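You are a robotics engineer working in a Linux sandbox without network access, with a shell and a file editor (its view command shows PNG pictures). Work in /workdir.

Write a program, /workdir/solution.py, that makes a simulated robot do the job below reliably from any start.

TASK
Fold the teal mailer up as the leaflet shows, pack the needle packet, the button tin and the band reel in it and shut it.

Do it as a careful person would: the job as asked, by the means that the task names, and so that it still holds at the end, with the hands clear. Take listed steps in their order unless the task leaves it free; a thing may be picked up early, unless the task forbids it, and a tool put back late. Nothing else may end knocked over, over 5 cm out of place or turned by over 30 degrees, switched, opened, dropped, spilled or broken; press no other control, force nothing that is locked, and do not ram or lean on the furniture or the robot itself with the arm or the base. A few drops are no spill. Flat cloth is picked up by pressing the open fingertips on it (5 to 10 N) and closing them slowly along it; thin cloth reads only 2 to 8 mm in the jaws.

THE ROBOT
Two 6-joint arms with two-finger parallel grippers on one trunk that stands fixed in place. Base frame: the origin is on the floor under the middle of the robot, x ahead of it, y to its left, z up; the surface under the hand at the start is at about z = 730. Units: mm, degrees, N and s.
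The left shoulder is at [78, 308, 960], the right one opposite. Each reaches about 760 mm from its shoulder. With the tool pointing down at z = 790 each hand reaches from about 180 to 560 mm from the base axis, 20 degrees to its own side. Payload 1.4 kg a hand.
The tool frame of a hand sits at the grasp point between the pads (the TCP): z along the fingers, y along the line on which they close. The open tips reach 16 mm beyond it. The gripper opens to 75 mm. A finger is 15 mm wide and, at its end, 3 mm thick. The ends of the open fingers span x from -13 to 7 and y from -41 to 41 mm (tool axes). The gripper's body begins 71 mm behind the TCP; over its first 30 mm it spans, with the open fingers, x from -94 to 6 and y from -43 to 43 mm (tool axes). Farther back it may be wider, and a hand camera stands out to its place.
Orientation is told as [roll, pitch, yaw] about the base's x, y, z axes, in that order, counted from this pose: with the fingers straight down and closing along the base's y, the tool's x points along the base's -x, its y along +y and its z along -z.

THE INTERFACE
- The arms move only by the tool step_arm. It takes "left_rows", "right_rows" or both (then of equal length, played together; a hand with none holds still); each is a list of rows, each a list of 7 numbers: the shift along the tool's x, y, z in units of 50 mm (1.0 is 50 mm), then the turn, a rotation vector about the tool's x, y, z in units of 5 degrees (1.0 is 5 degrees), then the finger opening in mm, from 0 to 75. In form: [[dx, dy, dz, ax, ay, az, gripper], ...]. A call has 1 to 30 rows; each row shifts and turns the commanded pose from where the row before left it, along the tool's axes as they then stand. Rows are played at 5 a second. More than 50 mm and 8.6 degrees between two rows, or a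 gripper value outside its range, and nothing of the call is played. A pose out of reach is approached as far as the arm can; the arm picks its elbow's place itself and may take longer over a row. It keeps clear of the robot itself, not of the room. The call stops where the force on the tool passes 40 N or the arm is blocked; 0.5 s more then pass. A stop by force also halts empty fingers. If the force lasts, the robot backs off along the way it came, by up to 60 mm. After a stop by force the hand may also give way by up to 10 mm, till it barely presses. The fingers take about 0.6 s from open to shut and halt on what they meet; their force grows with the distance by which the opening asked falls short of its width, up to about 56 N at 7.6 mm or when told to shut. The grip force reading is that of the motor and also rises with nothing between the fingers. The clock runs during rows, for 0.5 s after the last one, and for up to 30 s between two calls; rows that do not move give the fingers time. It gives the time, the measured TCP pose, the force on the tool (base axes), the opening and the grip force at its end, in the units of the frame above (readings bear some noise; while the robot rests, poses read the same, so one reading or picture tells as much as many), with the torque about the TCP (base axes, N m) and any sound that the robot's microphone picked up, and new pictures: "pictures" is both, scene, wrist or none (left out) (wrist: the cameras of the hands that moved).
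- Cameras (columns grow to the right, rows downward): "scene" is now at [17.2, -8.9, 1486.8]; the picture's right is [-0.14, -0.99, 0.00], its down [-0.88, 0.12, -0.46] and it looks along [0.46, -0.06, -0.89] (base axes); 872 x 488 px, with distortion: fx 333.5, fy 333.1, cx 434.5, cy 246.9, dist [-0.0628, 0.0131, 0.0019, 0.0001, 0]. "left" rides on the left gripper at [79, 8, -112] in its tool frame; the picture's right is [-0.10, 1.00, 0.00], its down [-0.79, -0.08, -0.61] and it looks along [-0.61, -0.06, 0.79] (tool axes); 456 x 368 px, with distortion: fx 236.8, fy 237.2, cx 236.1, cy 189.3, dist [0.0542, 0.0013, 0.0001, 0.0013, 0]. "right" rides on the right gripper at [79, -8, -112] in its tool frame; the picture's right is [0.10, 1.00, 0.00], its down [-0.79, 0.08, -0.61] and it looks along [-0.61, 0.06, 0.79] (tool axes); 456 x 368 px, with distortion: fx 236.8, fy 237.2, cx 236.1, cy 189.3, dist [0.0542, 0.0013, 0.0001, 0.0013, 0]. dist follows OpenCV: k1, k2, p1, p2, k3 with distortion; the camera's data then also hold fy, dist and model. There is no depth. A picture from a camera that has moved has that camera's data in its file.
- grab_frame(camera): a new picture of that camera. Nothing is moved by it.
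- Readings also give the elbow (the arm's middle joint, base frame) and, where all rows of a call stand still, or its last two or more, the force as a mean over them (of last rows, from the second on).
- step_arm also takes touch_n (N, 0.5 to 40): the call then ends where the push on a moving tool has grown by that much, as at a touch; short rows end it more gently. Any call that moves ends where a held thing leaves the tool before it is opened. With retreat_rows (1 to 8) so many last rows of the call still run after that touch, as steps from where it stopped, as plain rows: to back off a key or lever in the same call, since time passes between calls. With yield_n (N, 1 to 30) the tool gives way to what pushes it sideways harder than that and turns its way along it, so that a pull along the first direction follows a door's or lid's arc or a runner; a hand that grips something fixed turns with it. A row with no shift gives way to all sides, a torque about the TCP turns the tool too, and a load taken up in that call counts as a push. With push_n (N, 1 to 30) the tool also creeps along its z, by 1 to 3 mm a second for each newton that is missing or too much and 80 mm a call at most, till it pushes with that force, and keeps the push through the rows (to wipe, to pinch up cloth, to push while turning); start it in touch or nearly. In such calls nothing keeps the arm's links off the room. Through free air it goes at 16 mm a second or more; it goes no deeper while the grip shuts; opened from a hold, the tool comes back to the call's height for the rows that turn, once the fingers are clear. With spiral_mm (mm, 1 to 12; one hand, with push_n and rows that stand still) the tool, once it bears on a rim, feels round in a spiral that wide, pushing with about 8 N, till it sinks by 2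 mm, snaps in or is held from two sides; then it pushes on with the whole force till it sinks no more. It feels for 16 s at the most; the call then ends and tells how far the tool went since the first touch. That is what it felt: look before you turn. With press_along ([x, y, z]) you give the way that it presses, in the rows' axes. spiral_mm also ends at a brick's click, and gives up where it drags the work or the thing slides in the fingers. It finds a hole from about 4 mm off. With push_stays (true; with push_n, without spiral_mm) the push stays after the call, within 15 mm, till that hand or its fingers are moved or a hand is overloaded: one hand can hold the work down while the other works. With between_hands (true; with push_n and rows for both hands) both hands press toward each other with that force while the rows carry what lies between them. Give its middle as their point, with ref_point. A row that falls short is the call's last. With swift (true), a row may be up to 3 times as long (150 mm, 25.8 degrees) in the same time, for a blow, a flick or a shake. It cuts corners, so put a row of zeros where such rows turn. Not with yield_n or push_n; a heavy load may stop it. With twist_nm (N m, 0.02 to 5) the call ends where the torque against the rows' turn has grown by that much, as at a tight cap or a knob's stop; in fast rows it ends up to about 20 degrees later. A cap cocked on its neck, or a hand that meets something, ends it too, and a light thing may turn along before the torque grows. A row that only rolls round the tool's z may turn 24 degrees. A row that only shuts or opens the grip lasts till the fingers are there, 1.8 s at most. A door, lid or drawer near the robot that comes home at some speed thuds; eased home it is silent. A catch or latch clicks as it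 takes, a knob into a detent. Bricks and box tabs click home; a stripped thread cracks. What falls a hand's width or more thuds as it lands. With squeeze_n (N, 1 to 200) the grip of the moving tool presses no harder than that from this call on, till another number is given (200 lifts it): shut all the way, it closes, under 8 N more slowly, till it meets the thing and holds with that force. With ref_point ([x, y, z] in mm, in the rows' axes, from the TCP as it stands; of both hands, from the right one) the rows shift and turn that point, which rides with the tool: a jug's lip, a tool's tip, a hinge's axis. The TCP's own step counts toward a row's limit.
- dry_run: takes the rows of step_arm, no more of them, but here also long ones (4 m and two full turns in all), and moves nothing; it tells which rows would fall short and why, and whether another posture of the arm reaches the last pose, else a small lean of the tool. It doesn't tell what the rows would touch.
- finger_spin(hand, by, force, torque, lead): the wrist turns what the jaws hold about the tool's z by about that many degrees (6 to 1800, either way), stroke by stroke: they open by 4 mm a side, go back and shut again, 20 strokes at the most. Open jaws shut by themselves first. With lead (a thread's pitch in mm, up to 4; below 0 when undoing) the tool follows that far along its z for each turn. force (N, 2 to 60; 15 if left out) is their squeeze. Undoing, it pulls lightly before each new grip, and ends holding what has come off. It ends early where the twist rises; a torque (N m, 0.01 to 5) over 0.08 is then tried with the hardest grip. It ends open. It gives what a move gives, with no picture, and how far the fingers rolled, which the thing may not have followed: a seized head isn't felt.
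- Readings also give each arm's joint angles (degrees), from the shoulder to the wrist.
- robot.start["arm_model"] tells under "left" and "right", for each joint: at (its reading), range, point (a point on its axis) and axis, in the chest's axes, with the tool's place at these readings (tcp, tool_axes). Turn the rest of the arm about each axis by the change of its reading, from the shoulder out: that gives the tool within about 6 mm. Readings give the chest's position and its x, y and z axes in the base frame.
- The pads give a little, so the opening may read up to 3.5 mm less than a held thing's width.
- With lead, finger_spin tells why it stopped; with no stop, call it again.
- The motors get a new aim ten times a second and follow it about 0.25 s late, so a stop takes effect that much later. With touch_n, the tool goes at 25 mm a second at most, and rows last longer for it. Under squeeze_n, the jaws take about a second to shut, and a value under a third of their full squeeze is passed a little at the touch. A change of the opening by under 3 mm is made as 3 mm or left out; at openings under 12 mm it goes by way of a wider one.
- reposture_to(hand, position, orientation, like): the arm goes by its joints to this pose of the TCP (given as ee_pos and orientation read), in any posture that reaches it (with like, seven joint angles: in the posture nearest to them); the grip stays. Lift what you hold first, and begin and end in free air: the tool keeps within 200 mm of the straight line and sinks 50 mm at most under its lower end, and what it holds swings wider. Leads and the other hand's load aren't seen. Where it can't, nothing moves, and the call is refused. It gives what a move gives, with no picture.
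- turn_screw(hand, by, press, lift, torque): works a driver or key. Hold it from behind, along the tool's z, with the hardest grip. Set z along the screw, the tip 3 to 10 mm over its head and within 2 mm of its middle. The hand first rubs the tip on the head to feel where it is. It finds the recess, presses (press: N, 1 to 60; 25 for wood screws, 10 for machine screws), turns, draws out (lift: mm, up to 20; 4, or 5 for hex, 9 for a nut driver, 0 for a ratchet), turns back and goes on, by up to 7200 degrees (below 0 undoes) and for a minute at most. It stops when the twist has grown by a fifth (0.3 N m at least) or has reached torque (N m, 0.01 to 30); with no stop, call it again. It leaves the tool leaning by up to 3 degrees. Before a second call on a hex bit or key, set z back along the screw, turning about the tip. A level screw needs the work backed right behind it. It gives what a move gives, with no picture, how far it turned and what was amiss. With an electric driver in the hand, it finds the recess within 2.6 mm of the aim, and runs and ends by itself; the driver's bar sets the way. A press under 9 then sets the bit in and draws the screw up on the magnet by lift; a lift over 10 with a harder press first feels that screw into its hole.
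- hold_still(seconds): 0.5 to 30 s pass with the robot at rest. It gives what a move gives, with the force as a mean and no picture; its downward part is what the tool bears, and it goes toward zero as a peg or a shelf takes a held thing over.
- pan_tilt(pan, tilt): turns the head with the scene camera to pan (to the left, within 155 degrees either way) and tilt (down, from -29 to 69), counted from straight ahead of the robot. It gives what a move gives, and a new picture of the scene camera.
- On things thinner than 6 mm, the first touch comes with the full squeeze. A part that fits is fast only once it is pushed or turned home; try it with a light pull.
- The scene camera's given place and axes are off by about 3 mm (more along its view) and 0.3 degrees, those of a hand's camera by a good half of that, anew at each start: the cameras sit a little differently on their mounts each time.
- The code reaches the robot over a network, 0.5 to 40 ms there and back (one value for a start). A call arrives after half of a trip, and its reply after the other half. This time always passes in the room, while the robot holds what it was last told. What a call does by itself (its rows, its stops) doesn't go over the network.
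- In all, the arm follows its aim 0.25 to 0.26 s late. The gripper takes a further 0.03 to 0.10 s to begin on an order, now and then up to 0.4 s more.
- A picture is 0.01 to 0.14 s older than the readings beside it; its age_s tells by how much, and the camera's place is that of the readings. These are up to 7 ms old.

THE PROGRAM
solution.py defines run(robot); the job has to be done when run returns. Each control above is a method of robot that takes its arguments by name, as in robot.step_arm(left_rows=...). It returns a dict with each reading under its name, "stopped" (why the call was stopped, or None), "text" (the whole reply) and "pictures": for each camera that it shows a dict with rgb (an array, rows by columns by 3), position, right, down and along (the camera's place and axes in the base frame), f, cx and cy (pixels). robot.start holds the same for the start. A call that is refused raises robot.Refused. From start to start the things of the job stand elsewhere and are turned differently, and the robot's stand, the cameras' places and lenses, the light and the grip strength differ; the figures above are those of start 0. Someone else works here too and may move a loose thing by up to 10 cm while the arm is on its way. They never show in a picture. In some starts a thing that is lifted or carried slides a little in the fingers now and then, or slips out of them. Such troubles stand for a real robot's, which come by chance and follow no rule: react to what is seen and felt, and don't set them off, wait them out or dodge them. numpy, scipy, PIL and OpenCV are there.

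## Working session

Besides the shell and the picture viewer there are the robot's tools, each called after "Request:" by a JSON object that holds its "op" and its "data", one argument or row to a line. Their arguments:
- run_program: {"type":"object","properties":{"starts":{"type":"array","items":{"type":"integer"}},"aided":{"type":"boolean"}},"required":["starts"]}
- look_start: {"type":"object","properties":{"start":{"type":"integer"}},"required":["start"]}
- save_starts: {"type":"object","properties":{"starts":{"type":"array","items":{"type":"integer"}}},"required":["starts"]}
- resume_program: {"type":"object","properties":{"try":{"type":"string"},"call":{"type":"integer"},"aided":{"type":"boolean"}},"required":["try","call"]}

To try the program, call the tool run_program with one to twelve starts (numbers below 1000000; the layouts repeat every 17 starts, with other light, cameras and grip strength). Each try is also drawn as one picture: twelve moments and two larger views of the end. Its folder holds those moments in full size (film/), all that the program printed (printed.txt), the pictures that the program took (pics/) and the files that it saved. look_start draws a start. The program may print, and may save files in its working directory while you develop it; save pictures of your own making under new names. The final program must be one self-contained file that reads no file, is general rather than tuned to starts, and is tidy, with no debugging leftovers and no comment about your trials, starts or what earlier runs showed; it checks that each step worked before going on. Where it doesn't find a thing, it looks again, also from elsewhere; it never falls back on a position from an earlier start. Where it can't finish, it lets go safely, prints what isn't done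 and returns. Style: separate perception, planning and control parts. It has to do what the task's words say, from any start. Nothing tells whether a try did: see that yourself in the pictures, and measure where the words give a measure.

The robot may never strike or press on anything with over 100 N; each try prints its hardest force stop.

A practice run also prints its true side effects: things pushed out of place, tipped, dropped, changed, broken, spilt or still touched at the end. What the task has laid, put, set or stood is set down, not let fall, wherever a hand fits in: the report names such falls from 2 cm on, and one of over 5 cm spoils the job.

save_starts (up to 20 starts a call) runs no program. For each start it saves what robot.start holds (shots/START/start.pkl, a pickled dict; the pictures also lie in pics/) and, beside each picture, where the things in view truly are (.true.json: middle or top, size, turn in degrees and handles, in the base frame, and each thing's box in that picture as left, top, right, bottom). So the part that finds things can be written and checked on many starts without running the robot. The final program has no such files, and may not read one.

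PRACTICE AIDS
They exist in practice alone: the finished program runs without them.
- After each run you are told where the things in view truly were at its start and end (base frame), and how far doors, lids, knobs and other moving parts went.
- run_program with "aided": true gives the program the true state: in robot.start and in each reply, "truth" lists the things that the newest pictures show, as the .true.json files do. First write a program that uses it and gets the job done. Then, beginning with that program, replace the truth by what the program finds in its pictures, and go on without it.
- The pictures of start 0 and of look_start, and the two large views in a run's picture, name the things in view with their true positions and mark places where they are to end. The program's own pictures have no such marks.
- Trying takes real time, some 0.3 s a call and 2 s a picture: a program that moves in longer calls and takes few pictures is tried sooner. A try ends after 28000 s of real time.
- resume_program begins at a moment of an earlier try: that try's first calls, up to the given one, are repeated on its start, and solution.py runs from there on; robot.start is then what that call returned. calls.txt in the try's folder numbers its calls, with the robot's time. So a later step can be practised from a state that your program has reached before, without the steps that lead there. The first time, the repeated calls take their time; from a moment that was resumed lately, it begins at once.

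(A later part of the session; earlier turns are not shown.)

```bash
cd /workdir; cat src/e_skills.py
```

```text
# ------------------------------------------------------------------------------- skills

def look(rig, *creases, cameras=(HEAD,)):
    """Find the mailer anew; gives how far it lay from where it was believed.

    The creases that are given by name are fitted too, and those given by a scan are sought through it.
    """
    views = [rig.view(camera) for camera in cameras]
    before = rig.mailer
    seen = locate_mailer(views, before, [crease for crease in creases if isinstance(crease, str)],
                         [crease for crease in creases if not isinstance(crease, str)])
    count, share = agreement(views, seen)
    if count < 25 or share < 0.35:
        raise Failed("the mailer is not seen well enough")
    rig.mailer = seen
    return apart(before, seen)


def expect(rig, changes):
    rig.mailer = rig.mailer.but(changes)


def require(condition, trouble):
    if not condition:
        raise Failed(trouble)


def lower_finger(axes):
    return -int(np.sign(axes[2, 1]))


def go_home(rig, *sides):
    rig.move({side: route(rig, side, home(side)) for side in sides or SIDES}, frame=ROOM, step=35.0, by_joints=True)
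    rig.anchor(*sides or SIDES)


def approach(rig, side, way, *creases, finger=0):
    """Fly to a waypoint by the mailer (`way` gives it), and follow if the mailer has been moved meanwhile."""
    for _ in range(3):
        rig.fly(side, way(), finger=finger)
        moved = look(rig, *creases)
        require(moved < 45, "the mailer has been moved")
        if moved < 8:
            return


def press_down(rig, side, spot, axes, opening, force):
    """Hold the flat card down with the fingertips."""
    approach(rig, side, lambda: To(spot + Z * 50, axes, opening, NO_FORCE), "back")
    rig.go(side, To(spot + Z * 10, axes), To(spot + Z * 2), To(force=-Z * force), step=12.0)


def lift_off(rig, side, height=50):
    rig.go(side, To(force=NO_FORCE), To(rig.tip(side, goal=True)[0] + Z * height))


def shut_on_card(rig, side):
    rig.go(side, To(opening=0))
    require(EMPTY_GAP < rig.arms[side].gap < 7, f"the {NAME[side]} hand did not get hold of the card")
    rig.arms[side].pinching = True


def let_go_of_card(rig, side, opening, way_out):
    """Ease the push, open, and back off by `way_out`."""
    tip, _ = rig.tip(side, goal=True)
    rig.go(side, To(force=NO_FORCE))
    rig.go(side, To(opening=opening), PAUSE, PAUSE, To(tip + way_out))


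def drag(rig, goal, plan):
    """Slide the flat blank over the table under one fingertip of each hand."""
    start, press = rig.mailer, 6.0
    poses = [between(start, goal, 1.04 * share) for share in np.linspace(0, 1, 2 + int(apart(start, goal) / 12))]
    tracks = {side: [ROOM.local(pose.world(point)) for pose in poses] for side, (point, _) in plan.items()}
    rig.move({side: [To(tracks[side][0] + Z * 50, plan[side][1], 0)] for side in plan},
             frame=ROOM, step=35.0, by_joints=True)
    if look(rig) > 15:
        return
    rig.move({side: [To(track[0] + Z * 8), To(track[0] + Z), To(force=-Z * press)] for side, track in tracks.items()},
             frame=ROOM, step=12.0)
    pulls = {side: (track[-1] - track[0]) / max(10.0, norm(track[-1] - track[0])) * 0.45 * (press + 2)
             for side, track in tracks.items()}
    rig.move({side: [To(force=pulls[side] - Z * press), *[To(spot + Z) for spot in track[1:]], To(force=-Z * press)]
              for side, track in tracks.items()}, frame=ROOM, step=30.0)
    rig.move({side: [To(force=NO_FORCE), To(track[-1] + Z * 50)] for side, track in tracks.items()}, frame=ROOM)
    rig.mailer = goal


def lid_track(side, angle):
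    """The lower finger under the side edge of the lid, with the back wall at this angle."""
    tip = on({"back": angle}, "back", side * np.interp(angle, [0, 16, 60], [66, 60, 55]),
             np.interp(angle, [90, 140], [230, 224]), np.interp(angle, [0, 16, 60, 90], [3, 6, 5, 2]))
    axes = aim(side, np.interp(angle, [45, 90], [90, 120]), np.interp(angle, [0, 15, 45, 100, 143], [45, 55, 58, 55, 40]),
               np.interp(angle, [0, 45, 100, 143], [90, 55, 40, 55]))
    return To(tip, axes, np.interp(angle, [0, 45, 90], [75, 65, 60]), NO_FORCE)


def swing_lid(rig, side, *stations):
    rig.go(side, *[lid_track(side, angle) for angle in stations], finger=lower_finger(lid_track(side, 0).axes), step=25.0)


def work_under_edge(rig, side, edge):
    """Press a fingertip against the card's cut edge, raise it by friction and rock the tip in under it."""
    inward = at(side, -1, 0, 0)

    def axes(tilt, pitch, yaw):
        R = aim(side, 90, tilt, 90)
        return rot(np.cross(R[:, 0], inward) * yaw) @ rot(np.cross(R[:, 0], -Z) * pitch) @ R

    finger = lower_finger(axes(12, 0, 0))
    rig.fly(side, To(edge - inward * 12 + Z * 40, axes(12, 0, -8), 75), finger=finger)
    look(rig, cameras=(HEAD, side))
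    for step, *path in (
            (8, To(edge - inward * 10 + Z * 8), To(edge - inward * 10, force=-Z)),
            (4, To(edge - inward, force=inward - Z), To(force=3.5 * inward - Z)),
            (2, To(force=3.5 * inward), To(edge - inward + Z * 7)),
            (20, To(axes=axes(12, 22, -8)), To(axes=axes(12, 22, 12)), To(axes=axes(35, 22, 12))),
            (4, To(edge + inward * 8 + Z * 7, axes(45, 10, 5), force=2 * inward))):
        rig.go(side, *path, finger=finger, step=step)


def start_back_wall(rig, side):
    """Get under the flat lid and bend the back crease a little; the finger stays under the lid."""
    rig.fly(side, To(at(side, 110, 230, 100), aim(side, 70, 15, 70), 75))
    press_down(rig, -side, at(-side, 10, 5, 3), aim(-side, 80, 35), 70, 20)
    work_under_edge(rig, side, at(side, 76.5, 234, 0))
    swing_lid(rig, side, 4, 8, 12, 16)
    look(rig, angles("back", 0, 25))
    require(rig.mailer["back"] > 6, "the finger did not get under the lid")
    swing_lid(rig, side, 25, 35, 45, 55, 55, 45, 35, 25, 14)
    lift_off(rig, -side, 30)
    rig.go(-side, To(at(-side, 172, 0, 50), aim(-side, 70, 38)))
    expect(rig, {"back": 16})


def press_wall_over(rig, side, wall, x, finger, until):
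    """Press a wall that leans far inward down by force till it is at this angle, and give its crease time."""
    outward = 1 if wall == "back" else -1
    push = unit([0, -0.35 * outward, -1])

    def way(angle, force):
        return To(on({wall: angle}, wall, x, outward * 104, 3), force=push * force)

    rig.go(side, way(141, 5), finger=finger, trim=0)
    for force in (10, 13, 16, 19, 22, 25, 26):
        rig.go(side, way(until + 0.5, force), finger=finger, trim=0)
        _, y, z = rig.tip(side, finger)[0]
        if np.degrees(np.arctan2(z - HALF_CARD, outward * y - 54)) > until:
            break
    rig.go(side, way(until - 1.5, 5), finger=finger, trim=0)
    rig.wait(8)


def finish_back_wall(rig, side, until):
    """Swing the lid over the base, then press the back wall itself so far that it springs back to upright."""
    finger = lower_finger(lid_track(side, 0).axes)
    press_down(rig, -side, at(-side, 178, 0, 3), aim(-side, 80, 45), 72, 20)
    require(rig.mailer["back"] > 8, "the lid slipped off the finger")
    if rig.mailer["back"] < 70:
        start = max(12, rig.mailer["back"] - 13)
        entry = lid_track(side, start)
        if norm(rig.tip(side, finger)[0] - entry.tip) > 25:
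            rig.fly(side, entry._replace(tip=entry.tip + at(side, 60, 0, 0)), finger=finger)
        swing_lid(rig, side, *np.arange(start, 131, 10), 140)
        rig.wait(5)
        swing_lid(rig, side, 130, 120, 110, 100, 90, 76)
        rig.go(side, To(lid_track(side, 76).tip + at(side, 100, 0, 0)), finger=finger)
        look(rig, angles("back", 0, 100))
        require(rig.mailer["back"] > 66, "the back wall did not come up")

    def behind(angle, out=4, x=-20):
        return on({"back": angle}, "back", side * x, 106, out)

    def sweep(force, *stations, **options):
        rig.go(side, *[To(behind(a), force=(behind(a, 0) - behind(a, 1)) * force) for a in stations], step=25.0, **options)

    rig.fly(side, To(behind(70, 25, 160) + Z * 50, aim(side, 135, 67, 70), 0))
    rig.go(side, To(behind(70, 25, 100)), To(behind(70, 15)), step=25.0)
    sweep(1.5, 75, 85, 95)
    sweep(2.5, 105, 115, trim=0.6)
    sweep(3, 125, 135, trim=0.6)
    press_wall_over(rig, side, "back", side * -20, 0, until)
    sweep(0, 135, 120, 105, 90, 75)
    rig.go(side, To(behind(70, 25, 100)), To(behind(70, 25, 160) + Z * 50), step=25.0)
    lift_off(rig, -side)
    look(rig, wall_angles("back"))


def take_by_tuck(rig, side):
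    """Pinch the side edge of the upright tuck flap; gives the waypoint of that hold."""
    def hold(back):
        return To(on({"back": back}, "back", side * 56, 238), rot(X * (back - 90)) @ aim(side, 90, 75))

    def before():
        tip, axes = hold(rig.mailer["back"])[:2]
        return To(tip + at(side, 70, 0, 20), axes, 70, NO_FORCE)

    approach(rig, side, before, "back")
    rig.go(side, hold(rig.mailer["back"]), step=25.0)
    shut_on_card(rig, side)
    rig.go(side, hold(79))
    expect(rig, {"back": 79})
    return hold(79)


def slide_held(rig, side, goal, lift):
    """Slide the mailer, which this hand holds, to the goal."""
    start, (tip, axes) = rig.mailer, rig.tip(side, goal=True)
    poses = [between(start, goal, share) for share in np.linspace(0, 1, 2 + int(apart(start, goal) / 14))]
    rig.go(side, *[To(start.local(pose.world(tip)) + Z * lift, start.axes.T @ pose.axes @ axes) for pose in poses], step=25.0)
    rig.mailer = poses[-1]


def front_axes(side, tilt):
    return aim(side, 0, tilt, -90) @ rot(Y * -20)


def raise_front_wall(rig, side, goal, until):
    """This hand puts the mailer in place and holds it; the other gets under the front wall and folds it over."""
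    folder, finger = -side, lower_finger(front_axes(-side, 45))

    def sweep(x, force, *stations, **options):
        rig.go(folder, *[To(on({"front": a}, "front", folder * x, -np.interp(a, [20, 50], [99, 104]),
                               np.interp(a, [0, 20, 60], [3, 8, 3])),
                            front_axes(folder, np.interp(a, [0, 20, 90, 140], [45, 46, 45, 35])),
                            np.interp(a, [0, 60, 140], [75, 70, 40]), rot(X * -a) @ Z * force) for a in stations],
               finger=finger, step=25.0, **options)

    rig.fly(folder, To(at(folder, 190, -40, 110), aim(folder, 60, 30), 75))
    flat, back = rig.mailer["front"] < 25, rig.mailer["back"]
    if flat or apart(rig.mailer, goal) > 25:
        take_by_tuck(rig, side)
        slide_held(rig, side, goal, 1)
        look(rig, "back")
        tip, axes = rig.tip(side, goal=True)
        if flat:
            rig.fly(folder, To(at(folder, 120, -120, 90), aim(folder, 30, 25, -40)),
                    To(at(folder, 52, -140, 40), front_axes(folder, 45)), finger=finger)
            rig.go(side, To(tip + Z * 50, rot(X * -7) @ axes))
            rig.go(folder, To(at(folder, 52, -138, 10)), To(at(folder, 50, -104, 10)), finger=finger, step=10.0)
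            rig.move({side: [To(tip + Z * 25), To(tip, axes)],
                      folder: [To(at(folder, 50, -100, 9)), To(at(folder, 50, -98, 8))]}, {folder: finger}, step=10.0)
        rig.go(side, To(opening=70), PAUSE, To(tip + at(side, 40, 0, 0), rot(X * -3) @ aim(side, 90, 66)))
        expect(rig, {"back": back})
    rig.go(side, To(at(side, 150, 35, 170), aim(side, 85, 55)), To(at(side, 150, 0, 120), aim(side, 85, 48), 54))
    if flat:
        rig.go(side, To(at(side, 35, 0, 53), aim(side, 84, 45)), step=35.0)
        rig.go(side, To(at(side, 35, 0, 13)), To(at(side, 35, 0, 5)), To(force=-Z * 22), step=12.0)
        look(rig, "back", angles("front", 0, 20))
        sweep(50, 4, 20)
        for angle in (35, 50, 65, 80, 92):
            sweep(50, 4, angle - 7, angle, trim=0.6)
        sweep(50, 1, 80, 65, 50)
        sweep(50, 0, 35)
        lift_off(rig, side, 30)
        look(rig, "back", angles("front", 0, 70))
        require(rig.mailer["front"] > 20, "the finger did not get under the front wall")
    else:
        rig.fly(folder, To(at(folder, 120, -120, 90), aim(folder, 30, 25, -40)),
                To(at(folder, 52, -150, 50), front_axes(folder, 45)), finger=finger)
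    rig.go(side, To(at(side, 175, 0, 53), aim(side, 72, 37), 72), step=35.0)
    press_down(rig, side, at(side, 175, 0, 3), aim(side, 72, 37), 72, 22)
    sweep(-35, 0, rig.mailer["front"] - 14)
    sweep(-35, 1.5, *[a for a in (35, 50, 65, 80) if a > rig.mailer["front"]], 86)
    for angle in (92, 107, 122, 137):
        sweep(-35, 3.5, angle - 6, angle, trim=0.6)
    press_wall_over(rig, folder, "front", folder * -30, finger, until)
    sweep(-35, 1, 130, 110, 90)
    sweep(-35, 0, 70)
    rig.go(folder, To(at(folder, -20, -110, 90)), To(at(folder, 120, -100, 120), aim(folder, 45, 30, 30)),
           To(at(folder, 200, -60, 130)), step=30.0)
    lift_off(rig, side, 70)
    look(rig, "back", wall_angles("front"))


def stand_by(rig, *sides):
    """Hands beside the mailer, out of the head camera's way and with their own cameras on it."""
    rig.move({side: [To(at(side, 250, -25, 135), aim(side, 75, 42), 75, NO_FORCE)] for side in sides or SIDES},
             step=35.0, by_joints=True)
    rig.anchor(*sides or SIDES)


def inspect(rig, *creases):
    """Look at the box from three sides.  If it is open and has strayed far, fetch it back first."""
    def strayed():
        return astray(rig.mailer) and rig.mailer["lid"] < 30

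    for _ in range(3):
        if strayed():
            fetch_back(rig)
        stand_by(rig)
        look(rig, *creases, cameras=(HEAD, LEFT, RIGHT))
        if not strayed():
            return
    raise Failed("the box does not come back to its place")


def fetch_back(rig):
    go_home(rig)
    look(rig)
    plan = plan_fetch(rig, work_pose("sides"))
    require(plan, "the box is out of reach")
    side, tilt = plan
    rig.fly(side, *route(rig, side, in_room(rig.mailer, front_hold(side, tilt, 1.5))), frame=ROOM)
    let_go_of_card(rig, side, *hold_front_wall(rig, side, "sides", tilt))


def hold_front_wall(rig, side, work, tilt=32):
    """Pinch the front wall, slide the mailer to its place for this work and press it down there.

    Like the other holds, it gives the opening and the way with which to let go.
    """
    (spot, axes, *_), above = front_hold(side, tilt), front_hold(side, tilt, 1)
    lean = -Y * 40 * np.cos(np.radians(rig.mailer["front"]))
    approach(rig, side, lambda: above._replace(tip=above.tip + lean))
    rig.go(side, To(spot + lean), step=15.0)
    shut_on_card(rig, side)
    if apart(rig.mailer, work_pose(work)) > 5:
        slide_held(rig, side, work_pose(work), 2)
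    rig.go(side, To(spot, axes, force=-Z * 8))
    expect(rig, {"front": 90})
    look(rig, "back")
    return 40, at(side, 35, -3, 70)


def hold_lid(rig, side, back, x=48, y=192, tilt=60):
    """Pinch the upright lid through its wing, set the back wall to this angle and press the mailer down."""
    def way(angle):
        return To(on({"back": angle}, "back", side * x, y), rot(X * (angle - 90)) @ aim(side, 90, tilt))

    def before():
        tip, axes = way(rig.mailer["back"] + 0.5 * rig.mailer["lid"])[:2]
        return To(tip - axes[:, 2] * (163 - x), axes, 75)

    approach(rig, side, before, "back")
    rig.go(side, way(rig.mailer["back"] + 0.5 * rig.mailer["lid"]))
    shut_on_card(rig, side)
    rig.go(side, way(back), To(force=-Z * 8), step=10.0)
    expect(rig, {"back": back + 1, "lid": 0})
    require(look(rig, "back") < 30, "the hand has pushed the box away")
    return 42, -way(back).axes[:, 2] * (163 - x)


EAR_AIMS = {"front": [(45, 45, 120), (45, 40, 120), (75, 30, 150), (105, 35, 180)],
            "back": [(105, 45, 120), (85, 45, 120), (75, 48, 120), (72, 52, 120)]}


def fold_ear(rig, side, wall, until):
    """Push an ear so far into the box that it springs back to stand along the side."""
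    name, end = part(side, wall + " ear"), 1 if wall == "back" else -1

    def way(angle, force=0.0):
        folds = {**rig.mailer.folds, name: angle}
        tip, inside = (on(folds, name, side * 127, end * np.interp(angle, [60, 143], [86, 77]), out) for out in (5, 4))
        axes = aim(side, *[np.interp(angle, [-10, 45, 90, 143], column) for column in zip(*EAR_AIMS[wall])])
        return To(tip, axes, 0, (inside - tip) * force)

    start = rig.mailer[name] - 15
    entry = way(start)
    rig.fly(side, To(at(side, 190, entry.tip[1], 80), way(45).axes, 0))
    rig.go(side, To(entry.tip + at(side, 35, 0, 0)), entry)
    for index, angle in enumerate(np.linspace(start, until, 1 + int((until - start) / 21))[1:]):
        rig.go(side, way(angle - 10, 1.5), way(angle, 1.5), trim=0.6 if index else None)
    rig.wait(8)
    level = way(until).tip[2]
    rig.go(side, *[way(angle)._replace(tip=np.r_[way(angle).tip[:2], level]) for angle in (125, 105, 85, 70)],
           To(way(70).tip + at(side, 40, 0, 0)), To(way(70).tip + at(side, 80, -10, 35)))
    expect(rig, {name: 85})


def flap_axes(side, roll):
    return aim(side, 0, np.interp(roll, [0, 30, 90, 150], [10, 12, 28, 35]), 0,
               np.interp(roll, [0, 45, 90, 130, 180, 210], [50, 52, 42, 25, 8, 0]))


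def flap_way(side, roll):
    """The inner finger on a side flap that is rolled up this far; the other finger stays outside the wall."""
    folds = flap_folds(side, *np.clip(roll - np.array([0, 90, 180]), 0, 90))
    x, out = np.interp(roll, [35, 83, 190, 240], [205, 178, 178, 200]), np.interp(roll, [20, 60, 90], [10, 4, 3])
    tip, inside = (on(folds, part(side, "inner"), side * x, -5, out - deeper) for deeper in (0, 1))
    return To(tip, flap_axes(side, roll), np.clip(100 - side * tip[0], 0, 75) * (roll > 100),
              (inside - tip) * np.interp(roll, [30, 85, 110, 180, 190, 240], [0.5, 1.5, 5, 6, 7, 3]))


def get_under_flap(rig, side):
    """The holding hand tips the mailer so that this hand can go under the flat side flap; tells whether it has."""
    tip, axes = rig.tip(-side, goal=True)
    pivot = at(-side, 93, 0, 0)

    def tipped(share):
        turn = rot(Y * -side * 12 * share)
        return To(pivot + turn @ (tip - pivot) + Z * 12 * share, turn @ axes, force=NO_FORCE)

    rig.fly(side, To(at(side, 235, -5, 80), flap_axes(side, 0), 0))
    rig.go(side, To(at(side, 255, -5, 45)))
    rig.go(-side, *map(tipped, (0, 0.25, 0.5, 0.75, 1)))
    rig.go(side, To(at(side, 245, -5, 20)), To(at(side, 203, -5, 16)))
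    rig.move({-side: [tipped(0.66), tipped(0.33), tipped(0), To(force=-Z * 10)],
              side: [To(at(side, 202, -5, 26)), To(at(side, 200, -5, 36)), To(flap_way(side, 25).tip)]})
    look(rig, "back", angles(part(side, "outer"), 0, 42))
    return rig.mailer[part(side, "outer")] > 8


def catch_flap(rig, side):
    """Straddle a side flap that was rolled and has sprung back, and stand its outer wall up."""
    name = part(side, "outer")

    def way(angle, force):
        tip, inside = (on({name: angle}, name, side * 133, -5, out) for out in (3, 2))
        return To(tip, aim(side, 0, np.interp(angle, [45, 90], [12, 28]), 0, np.interp(angle, [45, 90], [55, 35])),
                  75, (inside - tip) * force)

    entry = way(max(25, rig.mailer[name] - 15), 0)
    rig.fly(side, entry._replace(tip=entry.tip + at(side, 60, 0, 20)), finger=-side)
    rig.go(side, To(entry.tip + at(side, 30, 0, 0)), entry, way(60, 2), way(75, 3), way(90, 4),
           To(axes=flap_axes(side, 230), opening=50), finger=-side)


def roll_flap(rig, side):
    """Raise a side flap, roll it over the ears and latch it."""
    outer, top = rig.mailer[part(side, "outer")], rig.mailer[part(side, "top")]
    stretches = [(83, 90), (105, 120, 135), (150, 165, 180), (190, 200), (210, 220), (230, 240)]
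    if outer > 80:
        rig.fly(side, To(at(side, 110, -45, 110), flap_axes(side, 270), 36))
        rig.go(side, To(at(side, 89.5, -35, 95)), To(at(side, 89.5, -12, 40)))
        stretches = []
    elif top > 30:
        catch_flap(rig, side)
        stretches = stretches[-1:]
    else:
        if outer > 25:
            entry = flap_way(side, outer - 12)
            rig.fly(side, To(entry.tip + at(side, 70, 0, 0), entry.axes, 0))
            rig.go(side, entry)
        elif not get_under_flap(rig, side):
            return rig.go(side, To(at(side, 255, -5, 60)))
        rig.go(side, *[flap_way(side, roll) for roll in (45, 55, 65, 75)], finger=side)
    for stretch in stretches:
        rig.go(side, *[flap_way(side, roll) for roll in stretch], finger=side, trim=0.5)
    latch_flap(rig, side)


def latch_flap(rig, side):
    """Squeeze the double wall and push it down till both its tabs click into the base."""
    def way(opening, height, force=0):
        return To(at(side, 94.5 - opening / 2, -5, height), flap_axes(side, 270), opening, -Z * force)

    clicks = rig.clicks
    rig.go(side, way(36, 16, 3), way(36, 15), step=8.0)
    closing = [way(opening, 15 + 0.8 * (36 - opening)) for opening in range(33, 11, -3)]
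    for _ in range(4):
        rig.go(side, *closing, way(9, 38), PAUSE, PAUSE, PAUSE)
        rig.go(side, way(9, 22, 8), PAUSE, step=4.0)
        rig.go(side, way(9, rig.tip(side)[0][2]))
        if rig.clicks >= clicks + 2:
            expect(rig, flap_folds(side, *LATCHED))
            break
        closing = [way(15, 20), way(15, 30)]
    rig.go(side, To(opening=36), PAUSE, To(at(side, 89.5, -35, 95)))


def tuck_grip(rig, side, angle):
    folds = {**rig.mailer.folds, "tuck": angle}
    return To(on(folds, "tuck", side * 50, 248), rot(X * (angle + rig.mailer["lid"])) @ aim(side, 90, 68))


def hold_tuck(rig, side, force):
    """Pinch the side edge of the tuck flap and press down.  Over a folded wing the lower finger has little room."""
    opening = 30 if rig.mailer[part(side, "wing")] > 45 else 46

    def before():
        tip, axes = tuck_grip(rig, side, rig.mailer["tuck"])[:2]
        return To(tip - axes[:, 2] * 70, axes, opening)

    approach(rig, side, before, "lid", "tuck")
    rig.go(side, tuck_grip(rig, side, rig.mailer["tuck"]))
    shut_on_card(rig, side)
    rig.go(side, To(force=-Z * force))
    before = rig.mailer
    look(rig, "lid", "tuck")
    require(side * before.local(rig.mailer.origin)[0] > -10, "the hand has pushed the box away")
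    return opening, -rig.tip(side, goal=True)[1][:, 2] * 75


def fold_tuck(rig, side, until):
    """Turn the tuck flap over in a pinch as far as the wrist goes, then press it on with the upper finger."""
    def way(angle, force):
        tip, inside = (on({**rig.mailer.folds, "tuck": angle}, "tuck", side * 52, 262, out) for out in (3, 2))
        return To(tip, opening=40, force=(inside - tip) * force)

    hold_tuck(rig, side, 0)
    rig.go(side, *[tuck_grip(rig, side, angle) for angle in np.linspace(rig.mailer["tuck"], 66, 5)[1:]])
    upper = -lower_finger(tuck_grip(rig, side, 66).axes)
    rig.go(side, way(68, 3), PAUSE, PAUSE, finger=upper)
    for angle in (82, 96, until):
        rig.go(side, way(angle - 7, 4), way(angle, 4), finger=upper, trim=0.6)
    rig.wait(8)
    tip, axes = way(45, 0).tip, rig.tip(side, goal=True)[1]
    rig.go(side, way(85, 0), way(65, 0), way(45, 0), To(tip - axes[:, 2] * 80), finger=upper)
    expect(rig, {"tuck": 62})


WING_AIMS = [(95, 57, 120), (78, 57, 120), (62, 58, 120), (60, 60, 120), (60, 63, 120)]


def fold_wing(rig, side, until):
    """Push a wing of the lid so far in that it springs back to square, with the force that it proves to take."""
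    name = part(side, "wing")

    def way(angle, force=0.0):
        tip, inside = (on({**rig.mailer.folds, name: angle}, name, side * 121, 166, out) for out in (5, 4))
        axes = aim(side, *[np.interp(angle, [-10, 45, 90, 125, 155], column) for column in zip(*WING_AIMS)])
        return To(tip, rot(X * rig.mailer["lid"]) @ axes, 0, (inside - tip) * force)

    angle, force = rig.mailer[name] - 5, 2.0
    entry = way(angle - 15)
    rig.fly(side, entry._replace(tip=entry.tip + at(side, 55, 0, 10)))
    rig.go(side, entry)
    arc = {a: way(a).tip for a in np.arange(-40, 180, 0.5)}
    for _ in range(16):
        ahead = min(angle + 22, until)
        rig.go(side, way((angle + ahead) / 2, force), way(ahead, force))
        tip = rig.tip(side)[0]
        angle = min(arc, key=lambda a: norm(arc[a] - tip))
        force = np.clip(rig.push(side) @ way(angle, 1).force, 0, 8)
        if angle > until - 2:
            break
    rig.wait(8)
    rig.go(side, *map(way, (130, 110, 90, 70)), To(way(70).tip + at(side, 60, 0, 10)))
    expect(rig, {name: 90})


def astride(rig, side, lid, tuck, reaches, tilt, lift=0.0):
    """The fingers astride the lid's front corner, their ends this far along the tuck flap and along the lid."""
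    folds = {**rig.mailer.folds, "lid": lid, "tuck": tuck}
    near, far = on(folds, "tuck", 0, TUCK_CREASE + reaches[0], 1.5), on(folds, "lid", 0, TUCK_CREASE - reaches[1], 1.5)
    _, y, z = far - near
    turn = rot(X * np.degrees(np.arctan2(z, y)))
    tip = (near + far) / 2 + turn @ Z * (7 * np.sin(np.radians(tilt)) + lift)
    return To(tip, turn @ aim(side, 90, tilt), norm(far - near), NO_FORCE)


def crease_lid(rig, side, until):
    """Press the lid down by its corner, with the tuck flap outside, till its crease gives."""
    def way(lid, lift=0.0):
        push = [0, -np.interp(lid, [0, 25, 80], [0.5, 1.4, 2]), -np.interp(lid, [0, 30, 50, 80], [5, 3.5, 1.5, 0.3])]
        return astride(rig, side, lid, rig.mailer["tuck"], (18, 12), np.interp(lid, [0, 40], [72, 55]), lift)._replace(
            force=rot(X * lid) @ push * (not lift))

    start = rig.mailer["lid"]
    approach(rig, side, lambda: way(start, 36))
    rig.go(side, way(start, 10), way(start, 1), way(start), step=15.0)
    for lid in np.linspace(start, until, 2 + int((until - start) / 18))[1:]:
        rig.go(side, way(lid - 6), way(lid), trim=0.4)
    rig.wait(8)
    rig.go(side, way(until - 15, 1), way(until - 30, 5), way(until - 35, 45))
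    expect(rig, {"lid": 0.6 * until})


def rear_finger(side):
    return int(np.sign(aim(side, 90, 30)[1, 1]))


def on_lid(rig, side, lid, turn, opening, force):
    """The rear finger on the lid."""
    return To(on({**rig.mailer.folds, "lid": lid}, "lid", 0, TUCK_CREASE - 34, 5), rot(X * turn) @ aim(side, 90, 30),
              opening, -Z * force)


def tuck_in(rig, side):
    """Push the tuck flap in with one finger and lead the lid down with the other, which then stays on it.

    The other hand backs the box meanwhile.
    """
    rear, lid, tuck = rear_finger(side), rig.mailer["lid"], rig.mailer["tuck"]

    def way(lid, fold, slack, lift=0.0):
        reach = np.interp(lid, [54, 67], [41, 36])
        tip, axes, opening, _ = astride(rig, side, lid, fold, (reach, 34), 30, lift)
        push = (rot(X * (lid + fold)) @ -Y * np.interp(fold, [tuck, 118], [0, 145 / reach])
                + rot(X * lid) @ -Y * np.interp(lid, [45, 67], [0.8, 2]) * (slack < 1))
        return To(tip - axes[:, 1] * rear * (opening / 2 + 1), axes, min(75, opening + slack), push)

    rig.fly(-side, To(at(-side, 150, 30, 90), aim(-side, 90, 50, 70), 0), To(at(-side, 125, 72, 55), aim(-side, 101, 48, 100)))
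    approach(rig, side, lambda: way(lid, tuck, 10, 60), finger=-rear)
    rig.move({side: [way(lid, tuck, 10, 10)], -side: [To(at(-side, 5, 72, 48)), To(at(-side, 5, 61, 52))]}, {side: -rear})
    low = max(lid, 45)
    for station in ((lid, tuck, 10), (low + 1, 85, 8), (low + 2, 103, 4), (max(low, 48), 120, 1), (53, 122, 0), (61, 120, 0),
                    (67, 114, 0)):
        rig.move({side: [way(*station), PAUSE], -side: [To(force=-Y * way(*station).force[1])]}, {side: -rear}, trim=0.6)
    rig.move({side: [on_lid(rig, side, 69, 12, rig.arms[side].opening, 2.5), on_lid(rig, side, 72, 0, 55, 3)],
              -side: [To(force=NO_FORCE)]}, {side: rear})
    rig.go(-side, To(at(-side, 5, 75, 50)), To(at(-side, 135, 80, 55)))
    rig.fly(-side, To(at(-side, 180, 40, 100), aim(-side, 90, 50, 70)))
    stand_by(rig, -side)
    expect(rig, {"lid": 72, "tuck": 90})
    look(rig, lid_angles(58, 80), cameras=(HEAD, -side))


def shut_lid(rig, side):
    """Lead the tuck flap in behind the front wall, and if it is seen there, press the lid home."""
    rear = rear_finger(side)
    if rig.mailer["tuck"] < 84:
        tuck_in(rig, side)
    else:
        above = on_lid(rig, side, rig.mailer["lid"], -8, 60, 0)
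        approach(rig, side, lambda: above._replace(tip=above.tip + Z * 70), finger=rear)
    if rig.mailer["tuck"] >= 84:
        rig.go(side, on_lid(rig, side, 81, -8, 60, 4), on_lid(rig, side, 90, -12, 60, 10), PAUSE, finger=rear)
        rig.wait(8)
        expect(rig, {"lid": 90, "tuck": 90})
    lift_off(rig, side, 110)
```

```bash
cd /workdir; cat src/g_job.py src/f_things.py
```

```text
# ------------------------------------------------------------------------------ the job

class Job:
    """The stages of the job.  Each one looks at what is there and may be begun again after a failure."""

    def __init__(self, rig):
        self.rig = rig
        self.sightings, self.blanks, self.surveys = [], [], 0
        self.things, self.packed, self.taken_out = [], [], 0
        self.foot, self.lead = 900.0, RIGHT

    def stages(self):
        return [("find the mailer and calibrate the arms", self.survey),
                ("put the blank in place", self.place_blank),
                ("fold the back wall up", self.back_wall),
                ("fold the front wall up", self.front_wall),
                *[(f"fold the {NAME[side]} {wall} ear in", functools.partial(self.ear, side, wall))
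                  for wall in ("front", "back") for side in SIDES],
                *[(f"roll the {NAME[side]} side wall over", functools.partial(self.side_wall, side)) for side in SIDES],
                ("pack the needle packet, the button tin and the band reel", self.pack),
                ("fold the tuck flap", self.tuck),
                *[(f"fold the {NAME[side]} wing", functools.partial(self.wing, side)) for side in SIDES],
                ("shut the lid", self.shut)]

    def find_blank(self):
        for pan in (0, 25, -25):
            self.rig.turn_head(pan)
            view = self.rig.view()
            blank = search_mailer(view, Mailer(x=400.0), range(-180, 180, 6), 300)
            blank = fit_mailer([view], blank, {"x": 20, "y": 20, "yaw": 10})[0]
            if agreement([view], fit_mailer([view], blank, {"x": 8, "y": 8, "z": 15, "yaw": 2})[0])[1] > 0.55:
                self.rig.turn_head(0)
                self.rig.mailer, self.foot = blank, leaflet_foot(view, blank)
                return
        raise Failed("the flat mailer is nowhere to be seen")

    def survey(self):
        go_home(self.rig)
        self.find_blank()
        self.calibrate(8)

    def calibrate(self, count):
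        """Show the flat blank to all three cameras and work out how the arms and cameras truly stand."""
        rig, number = self.rig, len(self.blanks)
        views, seed, self.surveys = [rig.view()], self.surveys, self.surveys + 1
        for side in SIDES:
            for flight in survey_poses(rig, side, self.foot, count, seed):
                rig.fly(side, *flight, PAUSE, frame=ROOM)
                views.append(rig.view(side))
            go_home(rig, side)
        views.append(rig.view())
        sightings = [(number, view, *seen) for view in views for seen in [sight_blank(view, rig.mailer)] if seen]
        cameras = collections.Counter(view.shot.camera for _, view, *_ in sightings)
        require(cameras[HEAD] == 2 and min(cameras[LEFT], cameras[RIGHT]) >= count / 2, "too few pictures show the blank well")
        require(apart(sightings[0][2], sightings[-1][2]) < 6, "the mailer was moved while the arms were calibrated")
        self.sightings += sightings
        calibration, self.blanks = rig.calibration.refined(self.sightings, self.blanks + [rig.mailer])
        rig.calibrate(calibration)
        rig.mailer = self.blanks[-1]

    def find_things(self):
        """Look for the things that are not packed yet; where one is missing, look from elsewhere."""
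        rig, found = self.rig, []
        wanted = collections.Counter(disc=2, packet=1) - collections.Counter(thing.kind for thing in self.packed)
        grid = np.meshgrid(np.arange(150.0, 760, 2), np.arange(-620.0, 520, 2), indexing="ij")

        def note(view):
            for thing in filter(None, [find_packet(view, grid), *find_discs(view, grid)]):
                known = [other.place for other in found] + [rig.mailer.world(other.place) for other in self.packed]
                if (all(norm(thing.place - place) > 34 for place in known)
                        and sum(other.kind == thing.kind for other in found) < wanted[thing.kind]):
                    found.append(thing)
            return len(found) == sum(wanted.values())

        complete = note(rig.view())
        for side, way in search_poses(rig.mailer):
            if not complete:
                rig.fly(side, *route(rig, side, way), PAUSE, frame=ROOM)
                complete = note(rig.view(side)) or note(rig.view())
                go_home(rig, side)
        require(complete, "not all of the things are to be seen")
        self.things = found

    def clear_floor(self, polygons):
        """Park the things that lie on this part of the table."""
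        floor = Floor(polygons)
        go_home(self.rig)
        self.find_things()
        for index, thing in enumerate(self.things):
            if floor.room(thing.place) < thing.radius + 3:
                self.things[index] = park(self.rig, thing, self.things[:index] + self.things[index + 1:], floor) or thing
                go_home(self.rig)

    def place_blank(self):
        """Clear the table and slide the blank to where one hand can get under its lid."""
        rig = self.rig
        go_home(rig)
        look(rig)
        self.lead = RIGHT if wrap(rig.mailer.yaw + 90) < 0 else LEFT
        goal = self.first_place()
        self.clear_floor(swept(rig.mailer, goal) + WORK_ZONE)
        for _ in range(8):
            look(rig)
            if apart(rig.mailer, goal) < 14:
                break
            steps = (between(rig.mailer, goal, min(1, most / apart(rig.mailer, goal))) for most in (150, 90, 50))
            step, plan = next(((step, plan) for step in steps for plan in [plan_drag(rig, step, self.foot)] if plan),
                              (None, None))
            require(plan, "the hands cannot reach the blank to slide it")
            drag(rig, step, plan)
        require(apart(rig.mailer, goal) < 25, "the blank does not follow the fingers")
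        self.clear_floor(WORK_ZONE)
        if len(self.blanks) < 2:
            look(rig)
            self.calibrate(6)

    def first_place(self):
        return Mailer(x=float(np.clip(self.foot - 285, 312, 338)), y=-5.0 * self.lead, yaw=-90.0 - 30 * self.lead)

    def back_wall(self):
        rig, side = self.rig, self.lead
        look(rig, wall_angles("back"))
        if rig.mailer["back"] < 13:
            if apart(rig.mailer, self.first_place()) > 25:
                self.place_blank()
            start_back_wall(rig, side)
        for until in (148, 151):
            if rig.mailer["back"] < 83:
                finish_back_wall(rig, side, until)
        require(rig.mailer["back"] > 81, "the back wall does not stay upright")

    def front_wall(self):
        rig = self.rig
        look(rig, angles("back", 55, 100), wall_angles("front"))
        for until in (146, 149, 152):
            if rig.mailer["front"] < 84:
                raise_front_wall(rig, self.lead, work_pose("front wall"), until)
        require(rig.mailer["front"] > 83, "the front wall does not stay upright")

    def put_box_in_place(self, work):
        """Slide the box back if it has strayed, and set its front wall upright if that leans out."""
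        rig, leaning = self.rig, self.rig.mailer["front"] < 83
        if leaning or not well_placed(rig.mailer, work):
            side = RIGHT if rig.mailer["y"] < 0 else LEFT
            release = hold_front_wall(rig, side, work)
            if leaning:
                rig.wait(20)
            let_go_of_card(rig, side, *release)
            stand_by(rig)

    def fold_till(self, done, creases, hold, fold, strengths, work):
        """While one hand holds the mailer, fold with the other, more strongly each time; tells whether it is seen done."""
        rig, (side, grip) = self.rig, hold
        inspect(rig, *creases)
        for strength in strengths:
            if done():
                break
            if work:
                self.put_box_in_place(work)
            release = grip(rig, side)
            fold(rig, -side, strength)
            let_go_of_card(rig, side, *release)
            inspect(rig, *creases)
        return done()

    def ear(self, side, wall):
        name = part(side, wall + " ear")
        grip, work = {"front": (functools.partial(hold_front_wall, work="front ears"), None),
                      "back": (functools.partial(hold_lid, back=86), "sides")}[wall]
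        require(self.fold_till(lambda: self.rig.mailer[name] > 79, ("back", "front", angles(name, -45, 110)), (-side, grip),
                               lambda rig, side, until: fold_ear(rig, side, wall, until), (143, 149, 155), work),
                f"the {name} does not stay in")

    def side_wall(self, side):
        """A side wall that is latched stays upright, and its two tabs have clicked."""
        rig, name, clicks = self.rig, part(side, "outer"), self.rig.clicks
        self.fold_till(lambda: rig.mailer[name] > 80 and rig.clicks >= clicks + 2,
                       ("back", angles("front", 62, 94), flap_angles(side)),
                       (-side, functools.partial(hold_lid, back=90)), lambda rig, side, _: roll_flap(rig, side), range(3), "sides")
        require(rig.mailer[name] > 80, f"the {NAME[side]} side wall does not latch")
        expect(rig, flap_folds(side, *LATCHED))

    def take_stock(self):
        """Find the things that were not known to be packed, and note those of them that lie in the box.

        One that lies in the way there is taken out to be packed anew.
        """
        rig = self.rig
        go_home(rig)
        look(rig)
        self.find_things()
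        inside = [(np.abs(rig.mailer.local(thing.place)[:2]) < [85, 53]).all() for thing in self.things]
        arrived = [Thing(thing.kind, rig.mailer.local(thing.place), thing.yaw - rig.mailer.yaw)
                   for thing in itertools.compress(self.things, inside)]
        self.things = [thing for thing, packed in zip(self.things, inside) if not packed]
        for thing in arrived:
            if in_the_way(thing) and fingers_fit(thing) and self.taken_out < 3:
                self.taken_out += 1
                take_out(rig, thing)
                return self.take_stock()
            self.packed.append(thing)

    def pack(self):
        """Pack the packet, then the discs."""
        rig = self.rig
        for _ in range(10):
            self.take_stock()
            if not self.things:
                return
            self.put_box_in_place("sides")
            thing, *others = sorted(self.things, key=lambda thing: (thing.kind != "packet", -thing.place[1]))
            taken = [np.sign(other.place[0]) for other in self.packed if other.kind == "disc"]
            plan = plan_packing(rig, thing, others, [side for side in SIDES if side not in taken])
            if plan:
                pack(rig, thing, others, plan)
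            elif not park(rig, thing, others, Floor(BOX_ZONE)):
                pull_nearer(rig, thing, others)
        raise Failed("not all of the things are in the box")

    def tuck(self):
        require(self.fold_till(lambda: self.rig.mailer["tuck"] > 48, ("lid", angles("tuck", -10, 100)),
                               (LEFT, functools.partial(hold_lid, back=90, x=69, y=165, tilt=70)), fold_tuck, (108, 116), "tuck"),
                "the tuck flap does not stay folded")

    def wing(self, side):
        name = part(side, "wing")
        require(self.fold_till(lambda: self.rig.mailer[name] > 89, ("lid", "tuck", angles(name, -15, 110)),
                               (-side, functools.partial(hold_tuck, force=5)), fold_wing, (155, 161, 166), "lid"),
                f"the {name} does not stay square")

    def shut(self):
        """Crease the lid, lead its tuck flap into the box and press it home."""
        rig = self.rig
        for _ in range(7):
            inspect(rig, "back", lid_angles(-7, 91))
            if rig.mailer["lid"] > 87:
                return go_home(rig)
            if rig.mailer["lid"] > 30:
                shut_lid(rig, LEFT)
            else:
                self.put_box_in_place("lid")
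                crease_lid(rig, LEFT, 68)
        raise Failed("the lid does not stay shut")


def get_clear(rig):
    """Let go, and take both hands away from the work."""
    for arm in rig.arms.values():
        arm.pinching, arm.adrift = False, True
    rig.move({side: [To(force=NO_FORCE), *[PAUSE] * 5] for side in SIDES})
    for side, arm in rig.arms.items():
        arm.loaded = arm.loaded and arm.gap > 8
        if arm.loaded:
            put_back(rig, side)
    rig.move({side: [To(opening=min(75, arm.gap + 25) if arm.opening < arm.gap + 1 else arm.opening), PAUSE, PAUSE]
              for side, arm in rig.arms.items()}, squeeze_n=200)
    for side in SIDES:
        tip, axes = rig.tip(side, goal=True, frame=ROOM)
        for way_out in (-axes[:, 2] * 70 + Z * 20, -axes[:, 2] * 40 + Z * 20, Z * 60):
            try:
                rig.go(side, To(tip + way_out * (tip[2] < 215)), frame=ROOM)
                break
            except Failed:
                continue
    go_home(rig)


def withdraw(rig, tries=4):
    """Get clear, also if a hand catches on something on its way."""
    for _ in range(tries):
        try:
            return get_clear(rig)
        except (Failed, rig.robot.Refused) as trouble:
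            print(f"{trouble} while the hands went clear")
    raise Failed("the hands cannot get clear")


def attempt(rig, stage, tries=6):
    """Run a stage; after a failure take the hands away and begin it again."""
    for left in reversed(range(tries)):
        try:
            return stage()
        except (Failed, rig.robot.Refused) as trouble:
            print(f"{trouble}; {'trying again' if left else 'giving up'}")
            withdraw(rig)
    raise Failed("no try is left")


def run(robot):
    job = Job(Rig(robot))
    stages = job.stages()
    for number, (_, stage) in enumerate(stages):
        try:
            attempt(job.rig, stage)
        except (Failed, robot.Refused) as trouble:
            print(f"Stopped: {trouble}. Not done: " + "; ".join(name for name, _ in stages[number:]))
            return
    print("The mailer is folded, packed and shut.")


def seek(rig, kind, near, reach, cameras):
    """The thing of this kind that lies nearest to a place, within reach of it, or None."""
    for camera in cameras:
        view, grid = rig.view(camera), grid_around(near, reach + 60, 2.0 if camera == HEAD else 1.25)
        found = find_discs(view, grid) if kind == "disc" else [find_packet(view, grid)]
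        found = [thing for thing in found if thing and norm(thing.place[:2] - near[:2]) < reach]
        if found:
            return min(found, key=lambda thing: norm(thing.place - near))
    return None


def pick_up(rig, thing, side, heading, tilt):
    """Take a thing off the table and lift it a little; gives the thing as it lay."""
    spot, axes = ROOM.local(thing.place), aim(side, heading, tilt)
    rig.fly(side, *route(rig, side, To(spot + Z * HOVER, axes, 75)), frame=ROOM)
    rig.go(side, To(spot + Z * 55), PAUSE, frame=ROOM)
    seen = seek(rig, thing.kind, thing.place, 25, (side, HEAD))
    require(seen, f"the {thing.kind} is no longer where it was")
    if thing.kind == "packet":
        turn = wrap(seen.yaw - thing.yaw, 180)
        require(abs(turn) < 15, "the packet has been turned")
        axes = rot(Z * turn) @ axes
    spot = ROOM.local(seen.place)
    rig.go(side, To(spot + Z * 30, axes), To(spot + Z * grip_height(axes)), PAUSE, frame=ROOM, step=12.0)
    rig.arms[side].loaded = True
    rig.go(side, To(opening=0), frame=ROOM, squeeze_n=25)
    rig.go(side, To(spot + Z * 22), frame=ROOM, step=10.0)
    check_grip(rig, side, thing)
    return seen


def check_grip(rig, side, thing):
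    require(abs(rig.arms[side].gap - thing.width + 1.5) < 5.5, f"the {thing.kind} is not in the hand")


def carry(rig, side, thing, place, headings, tilt, others):
    """Carry the thing, upright and low over the table, to a place; the hand turns between two headings."""
    first, *path = plan_carry(rig, side, (thing.place, place), headings, tilt, others)
    rig.go(side, To(first.tip), frame=ROOM)
    rig.fly(side, *path, frame=ROOM)
    check_grip(rig, side, thing)


def set_down(rig, side):
    """Lower what the hand holds onto the table under it, and let go."""
    tip, axes = rig.tip(side, goal=True, frame=ROOM)
    spot = tip * [1, 1, 0]
    rig.go(side, To(spot + Z * 20), To(spot + Z * 12), To(spot + Z * (grip_height(axes) - 1)), PAUSE, frame=ROOM, step=12.0)
    rig.arms[side].loaded = False
    rig.go(side, To(opening=75), PAUSE, PAUSE, To(spot + Z * 40), To(spot + Z * HOVER), frame=ROOM, squeeze_n=200)


def gate(side):
    """The place beside the box from which a hand goes in over the side wall."""
    return at(side, 190, -25, 0)


def put_back(rig, side):
    """Set what the hand holds down on the table, beside the box if it is over that."""
    tip, _ = rig.tip(side, goal=True)
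    if rig.mailer["front"] > 45 and abs(tip[0]) < 170 and abs(tip[1]) < 110:
        rig.go(side, To(np.r_[tip[:2], 90]), To(gate(side) + Z * 90))
    set_down(rig, side)


def park(rig, thing, others, floor):
    """Take a thing to a place out of the way; gives it as it lies then, or None."""
    grasp = plan_grasp(rig, thing, others)
    parking = grasp and plan_parking(rig, grasp[0], thing, grasp[2], others, floor)
    if not parking:
        return None
    (side, heading, tilt), (place, new_heading) = grasp, parking
    carry(rig, side, pick_up(rig, thing, side, heading, tilt), place, (heading, new_heading), tilt, others)
    set_down(rig, side)
    return Thing(thing.kind, place, side * new_heading)


def pull_nearer(rig, thing, others):
    """Put the half-open fingers down behind a thing and rake it in."""
    plan = plan_pull(rig, thing, others)
    require(plan, f"the {thing.kind} is out of reach")
    side, axes, places = plan
    start, end = ROOM.local(places) + Z * (grip_height(axes) + 2)
    rig.fly(side, *route(rig, side, To(start + Z * 70, axes, 30)), frame=ROOM)
    rig.go(side, To(start + Z * 25), To(start), PAUSE, To(end), To(end + (start - end) * 0.1), To(end + Z * 70),
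           frame=ROOM, step=12.0)


FLOOR = 2 * HALF_CARD


def on_floor(axes, lean, x, y):
    """Where the fingers end when a thing held with these axes, leant forward, meets the box's floor."""
    return np.array([x, y, FLOOR + grip_height(axes) + DISC_RADIUS * np.sin(np.radians(lean)) - 1])


def pack(rig, thing, others, plan):
    """Set a thing into its place in the row on the box's floor.

    With a disc the hand leans forward, away from the upright lid, and sets its front edge down first.
    """
    side, heading, tilt, slot = plan
    final, lean, y = (0, 0, 2) if thing.kind == "packet" else (90, 14, 13)
    axes = aim(side, final, tilt)
    seen = pick_up(rig, thing, side, heading, tilt)
    carry(rig, side, seen, rig.mailer.world(gate(side)), (heading, final + side * wrap(rig.mailer.yaw + 90)), tilt, others)
    require(look(rig) < 45, "the mailer has been moved")
    entry, end = (on_floor(axes, lean, slot * x, y) for x in (SLOT_PITCH + 6, SLOT_PITCH))
    above = entry + Z * 78 - Y * 12
    rig.go(side, To(gate(side) + Z * above[2], rot(X * lean) @ axes), To(above), PAUSE)
    check_grip(rig, side, thing)
    rig.go(side, To(above + (entry - above) * 0.4), PAUSE, trim=0.8)
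    check_grip(rig, side, thing)
    rig.go(side, To(entry + Z * 4), To(end + Z * 3), PAUSE, step=10.0, trim=0)
    rig.go(side, To(end), PAUSE, step=4.0)
    check_grip(rig, side, thing)
    rig.arms[side].loaded = False
    rig.go(side, To(opening=thing.width + 7), PAUSE, PAUSE, To(end + Z * 18), To(above), To(gate(side) + Z * 125),
           squeeze_n=200, step=15.0)


def take_out(rig, thing):
    """Lift a thing, which is given in the mailer's frame, out of the box and set it down beside it."""
    x, y, _ = thing.place
    side = RIGHT if x > 0 or thing.kind == "packet" else LEFT
    heading, lean = (wrap(thing.yaw - 90, 180), 0) if thing.kind == "packet" else (90, 10)
    axes = aim(side, heading, PACKING_TILT[thing.kind])
    start, rise = on_floor(axes, lean, x, y), rot(X * lean) @ Z * 80
    rig.fly(side, To(gate(side) + Z * 110, rot(X * lean) @ axes, thing.width + 9))
    rig.go(side, To(start + rise), To(start + rise * 0.6), PAUSE)
    rig.go(side, To(start - Z), PAUSE, step=10.0, trim=0.8)
    rig.arms[side].loaded = True
    rig.go(side, To(opening=0), squeeze_n=25, trim=0)
    rig.go(side, To(start * [0.9, 0.5, 1] + Y * 4 + rise), step=10.0)
    check_grip(rig, side, thing)
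    put_back(rig, side)
```

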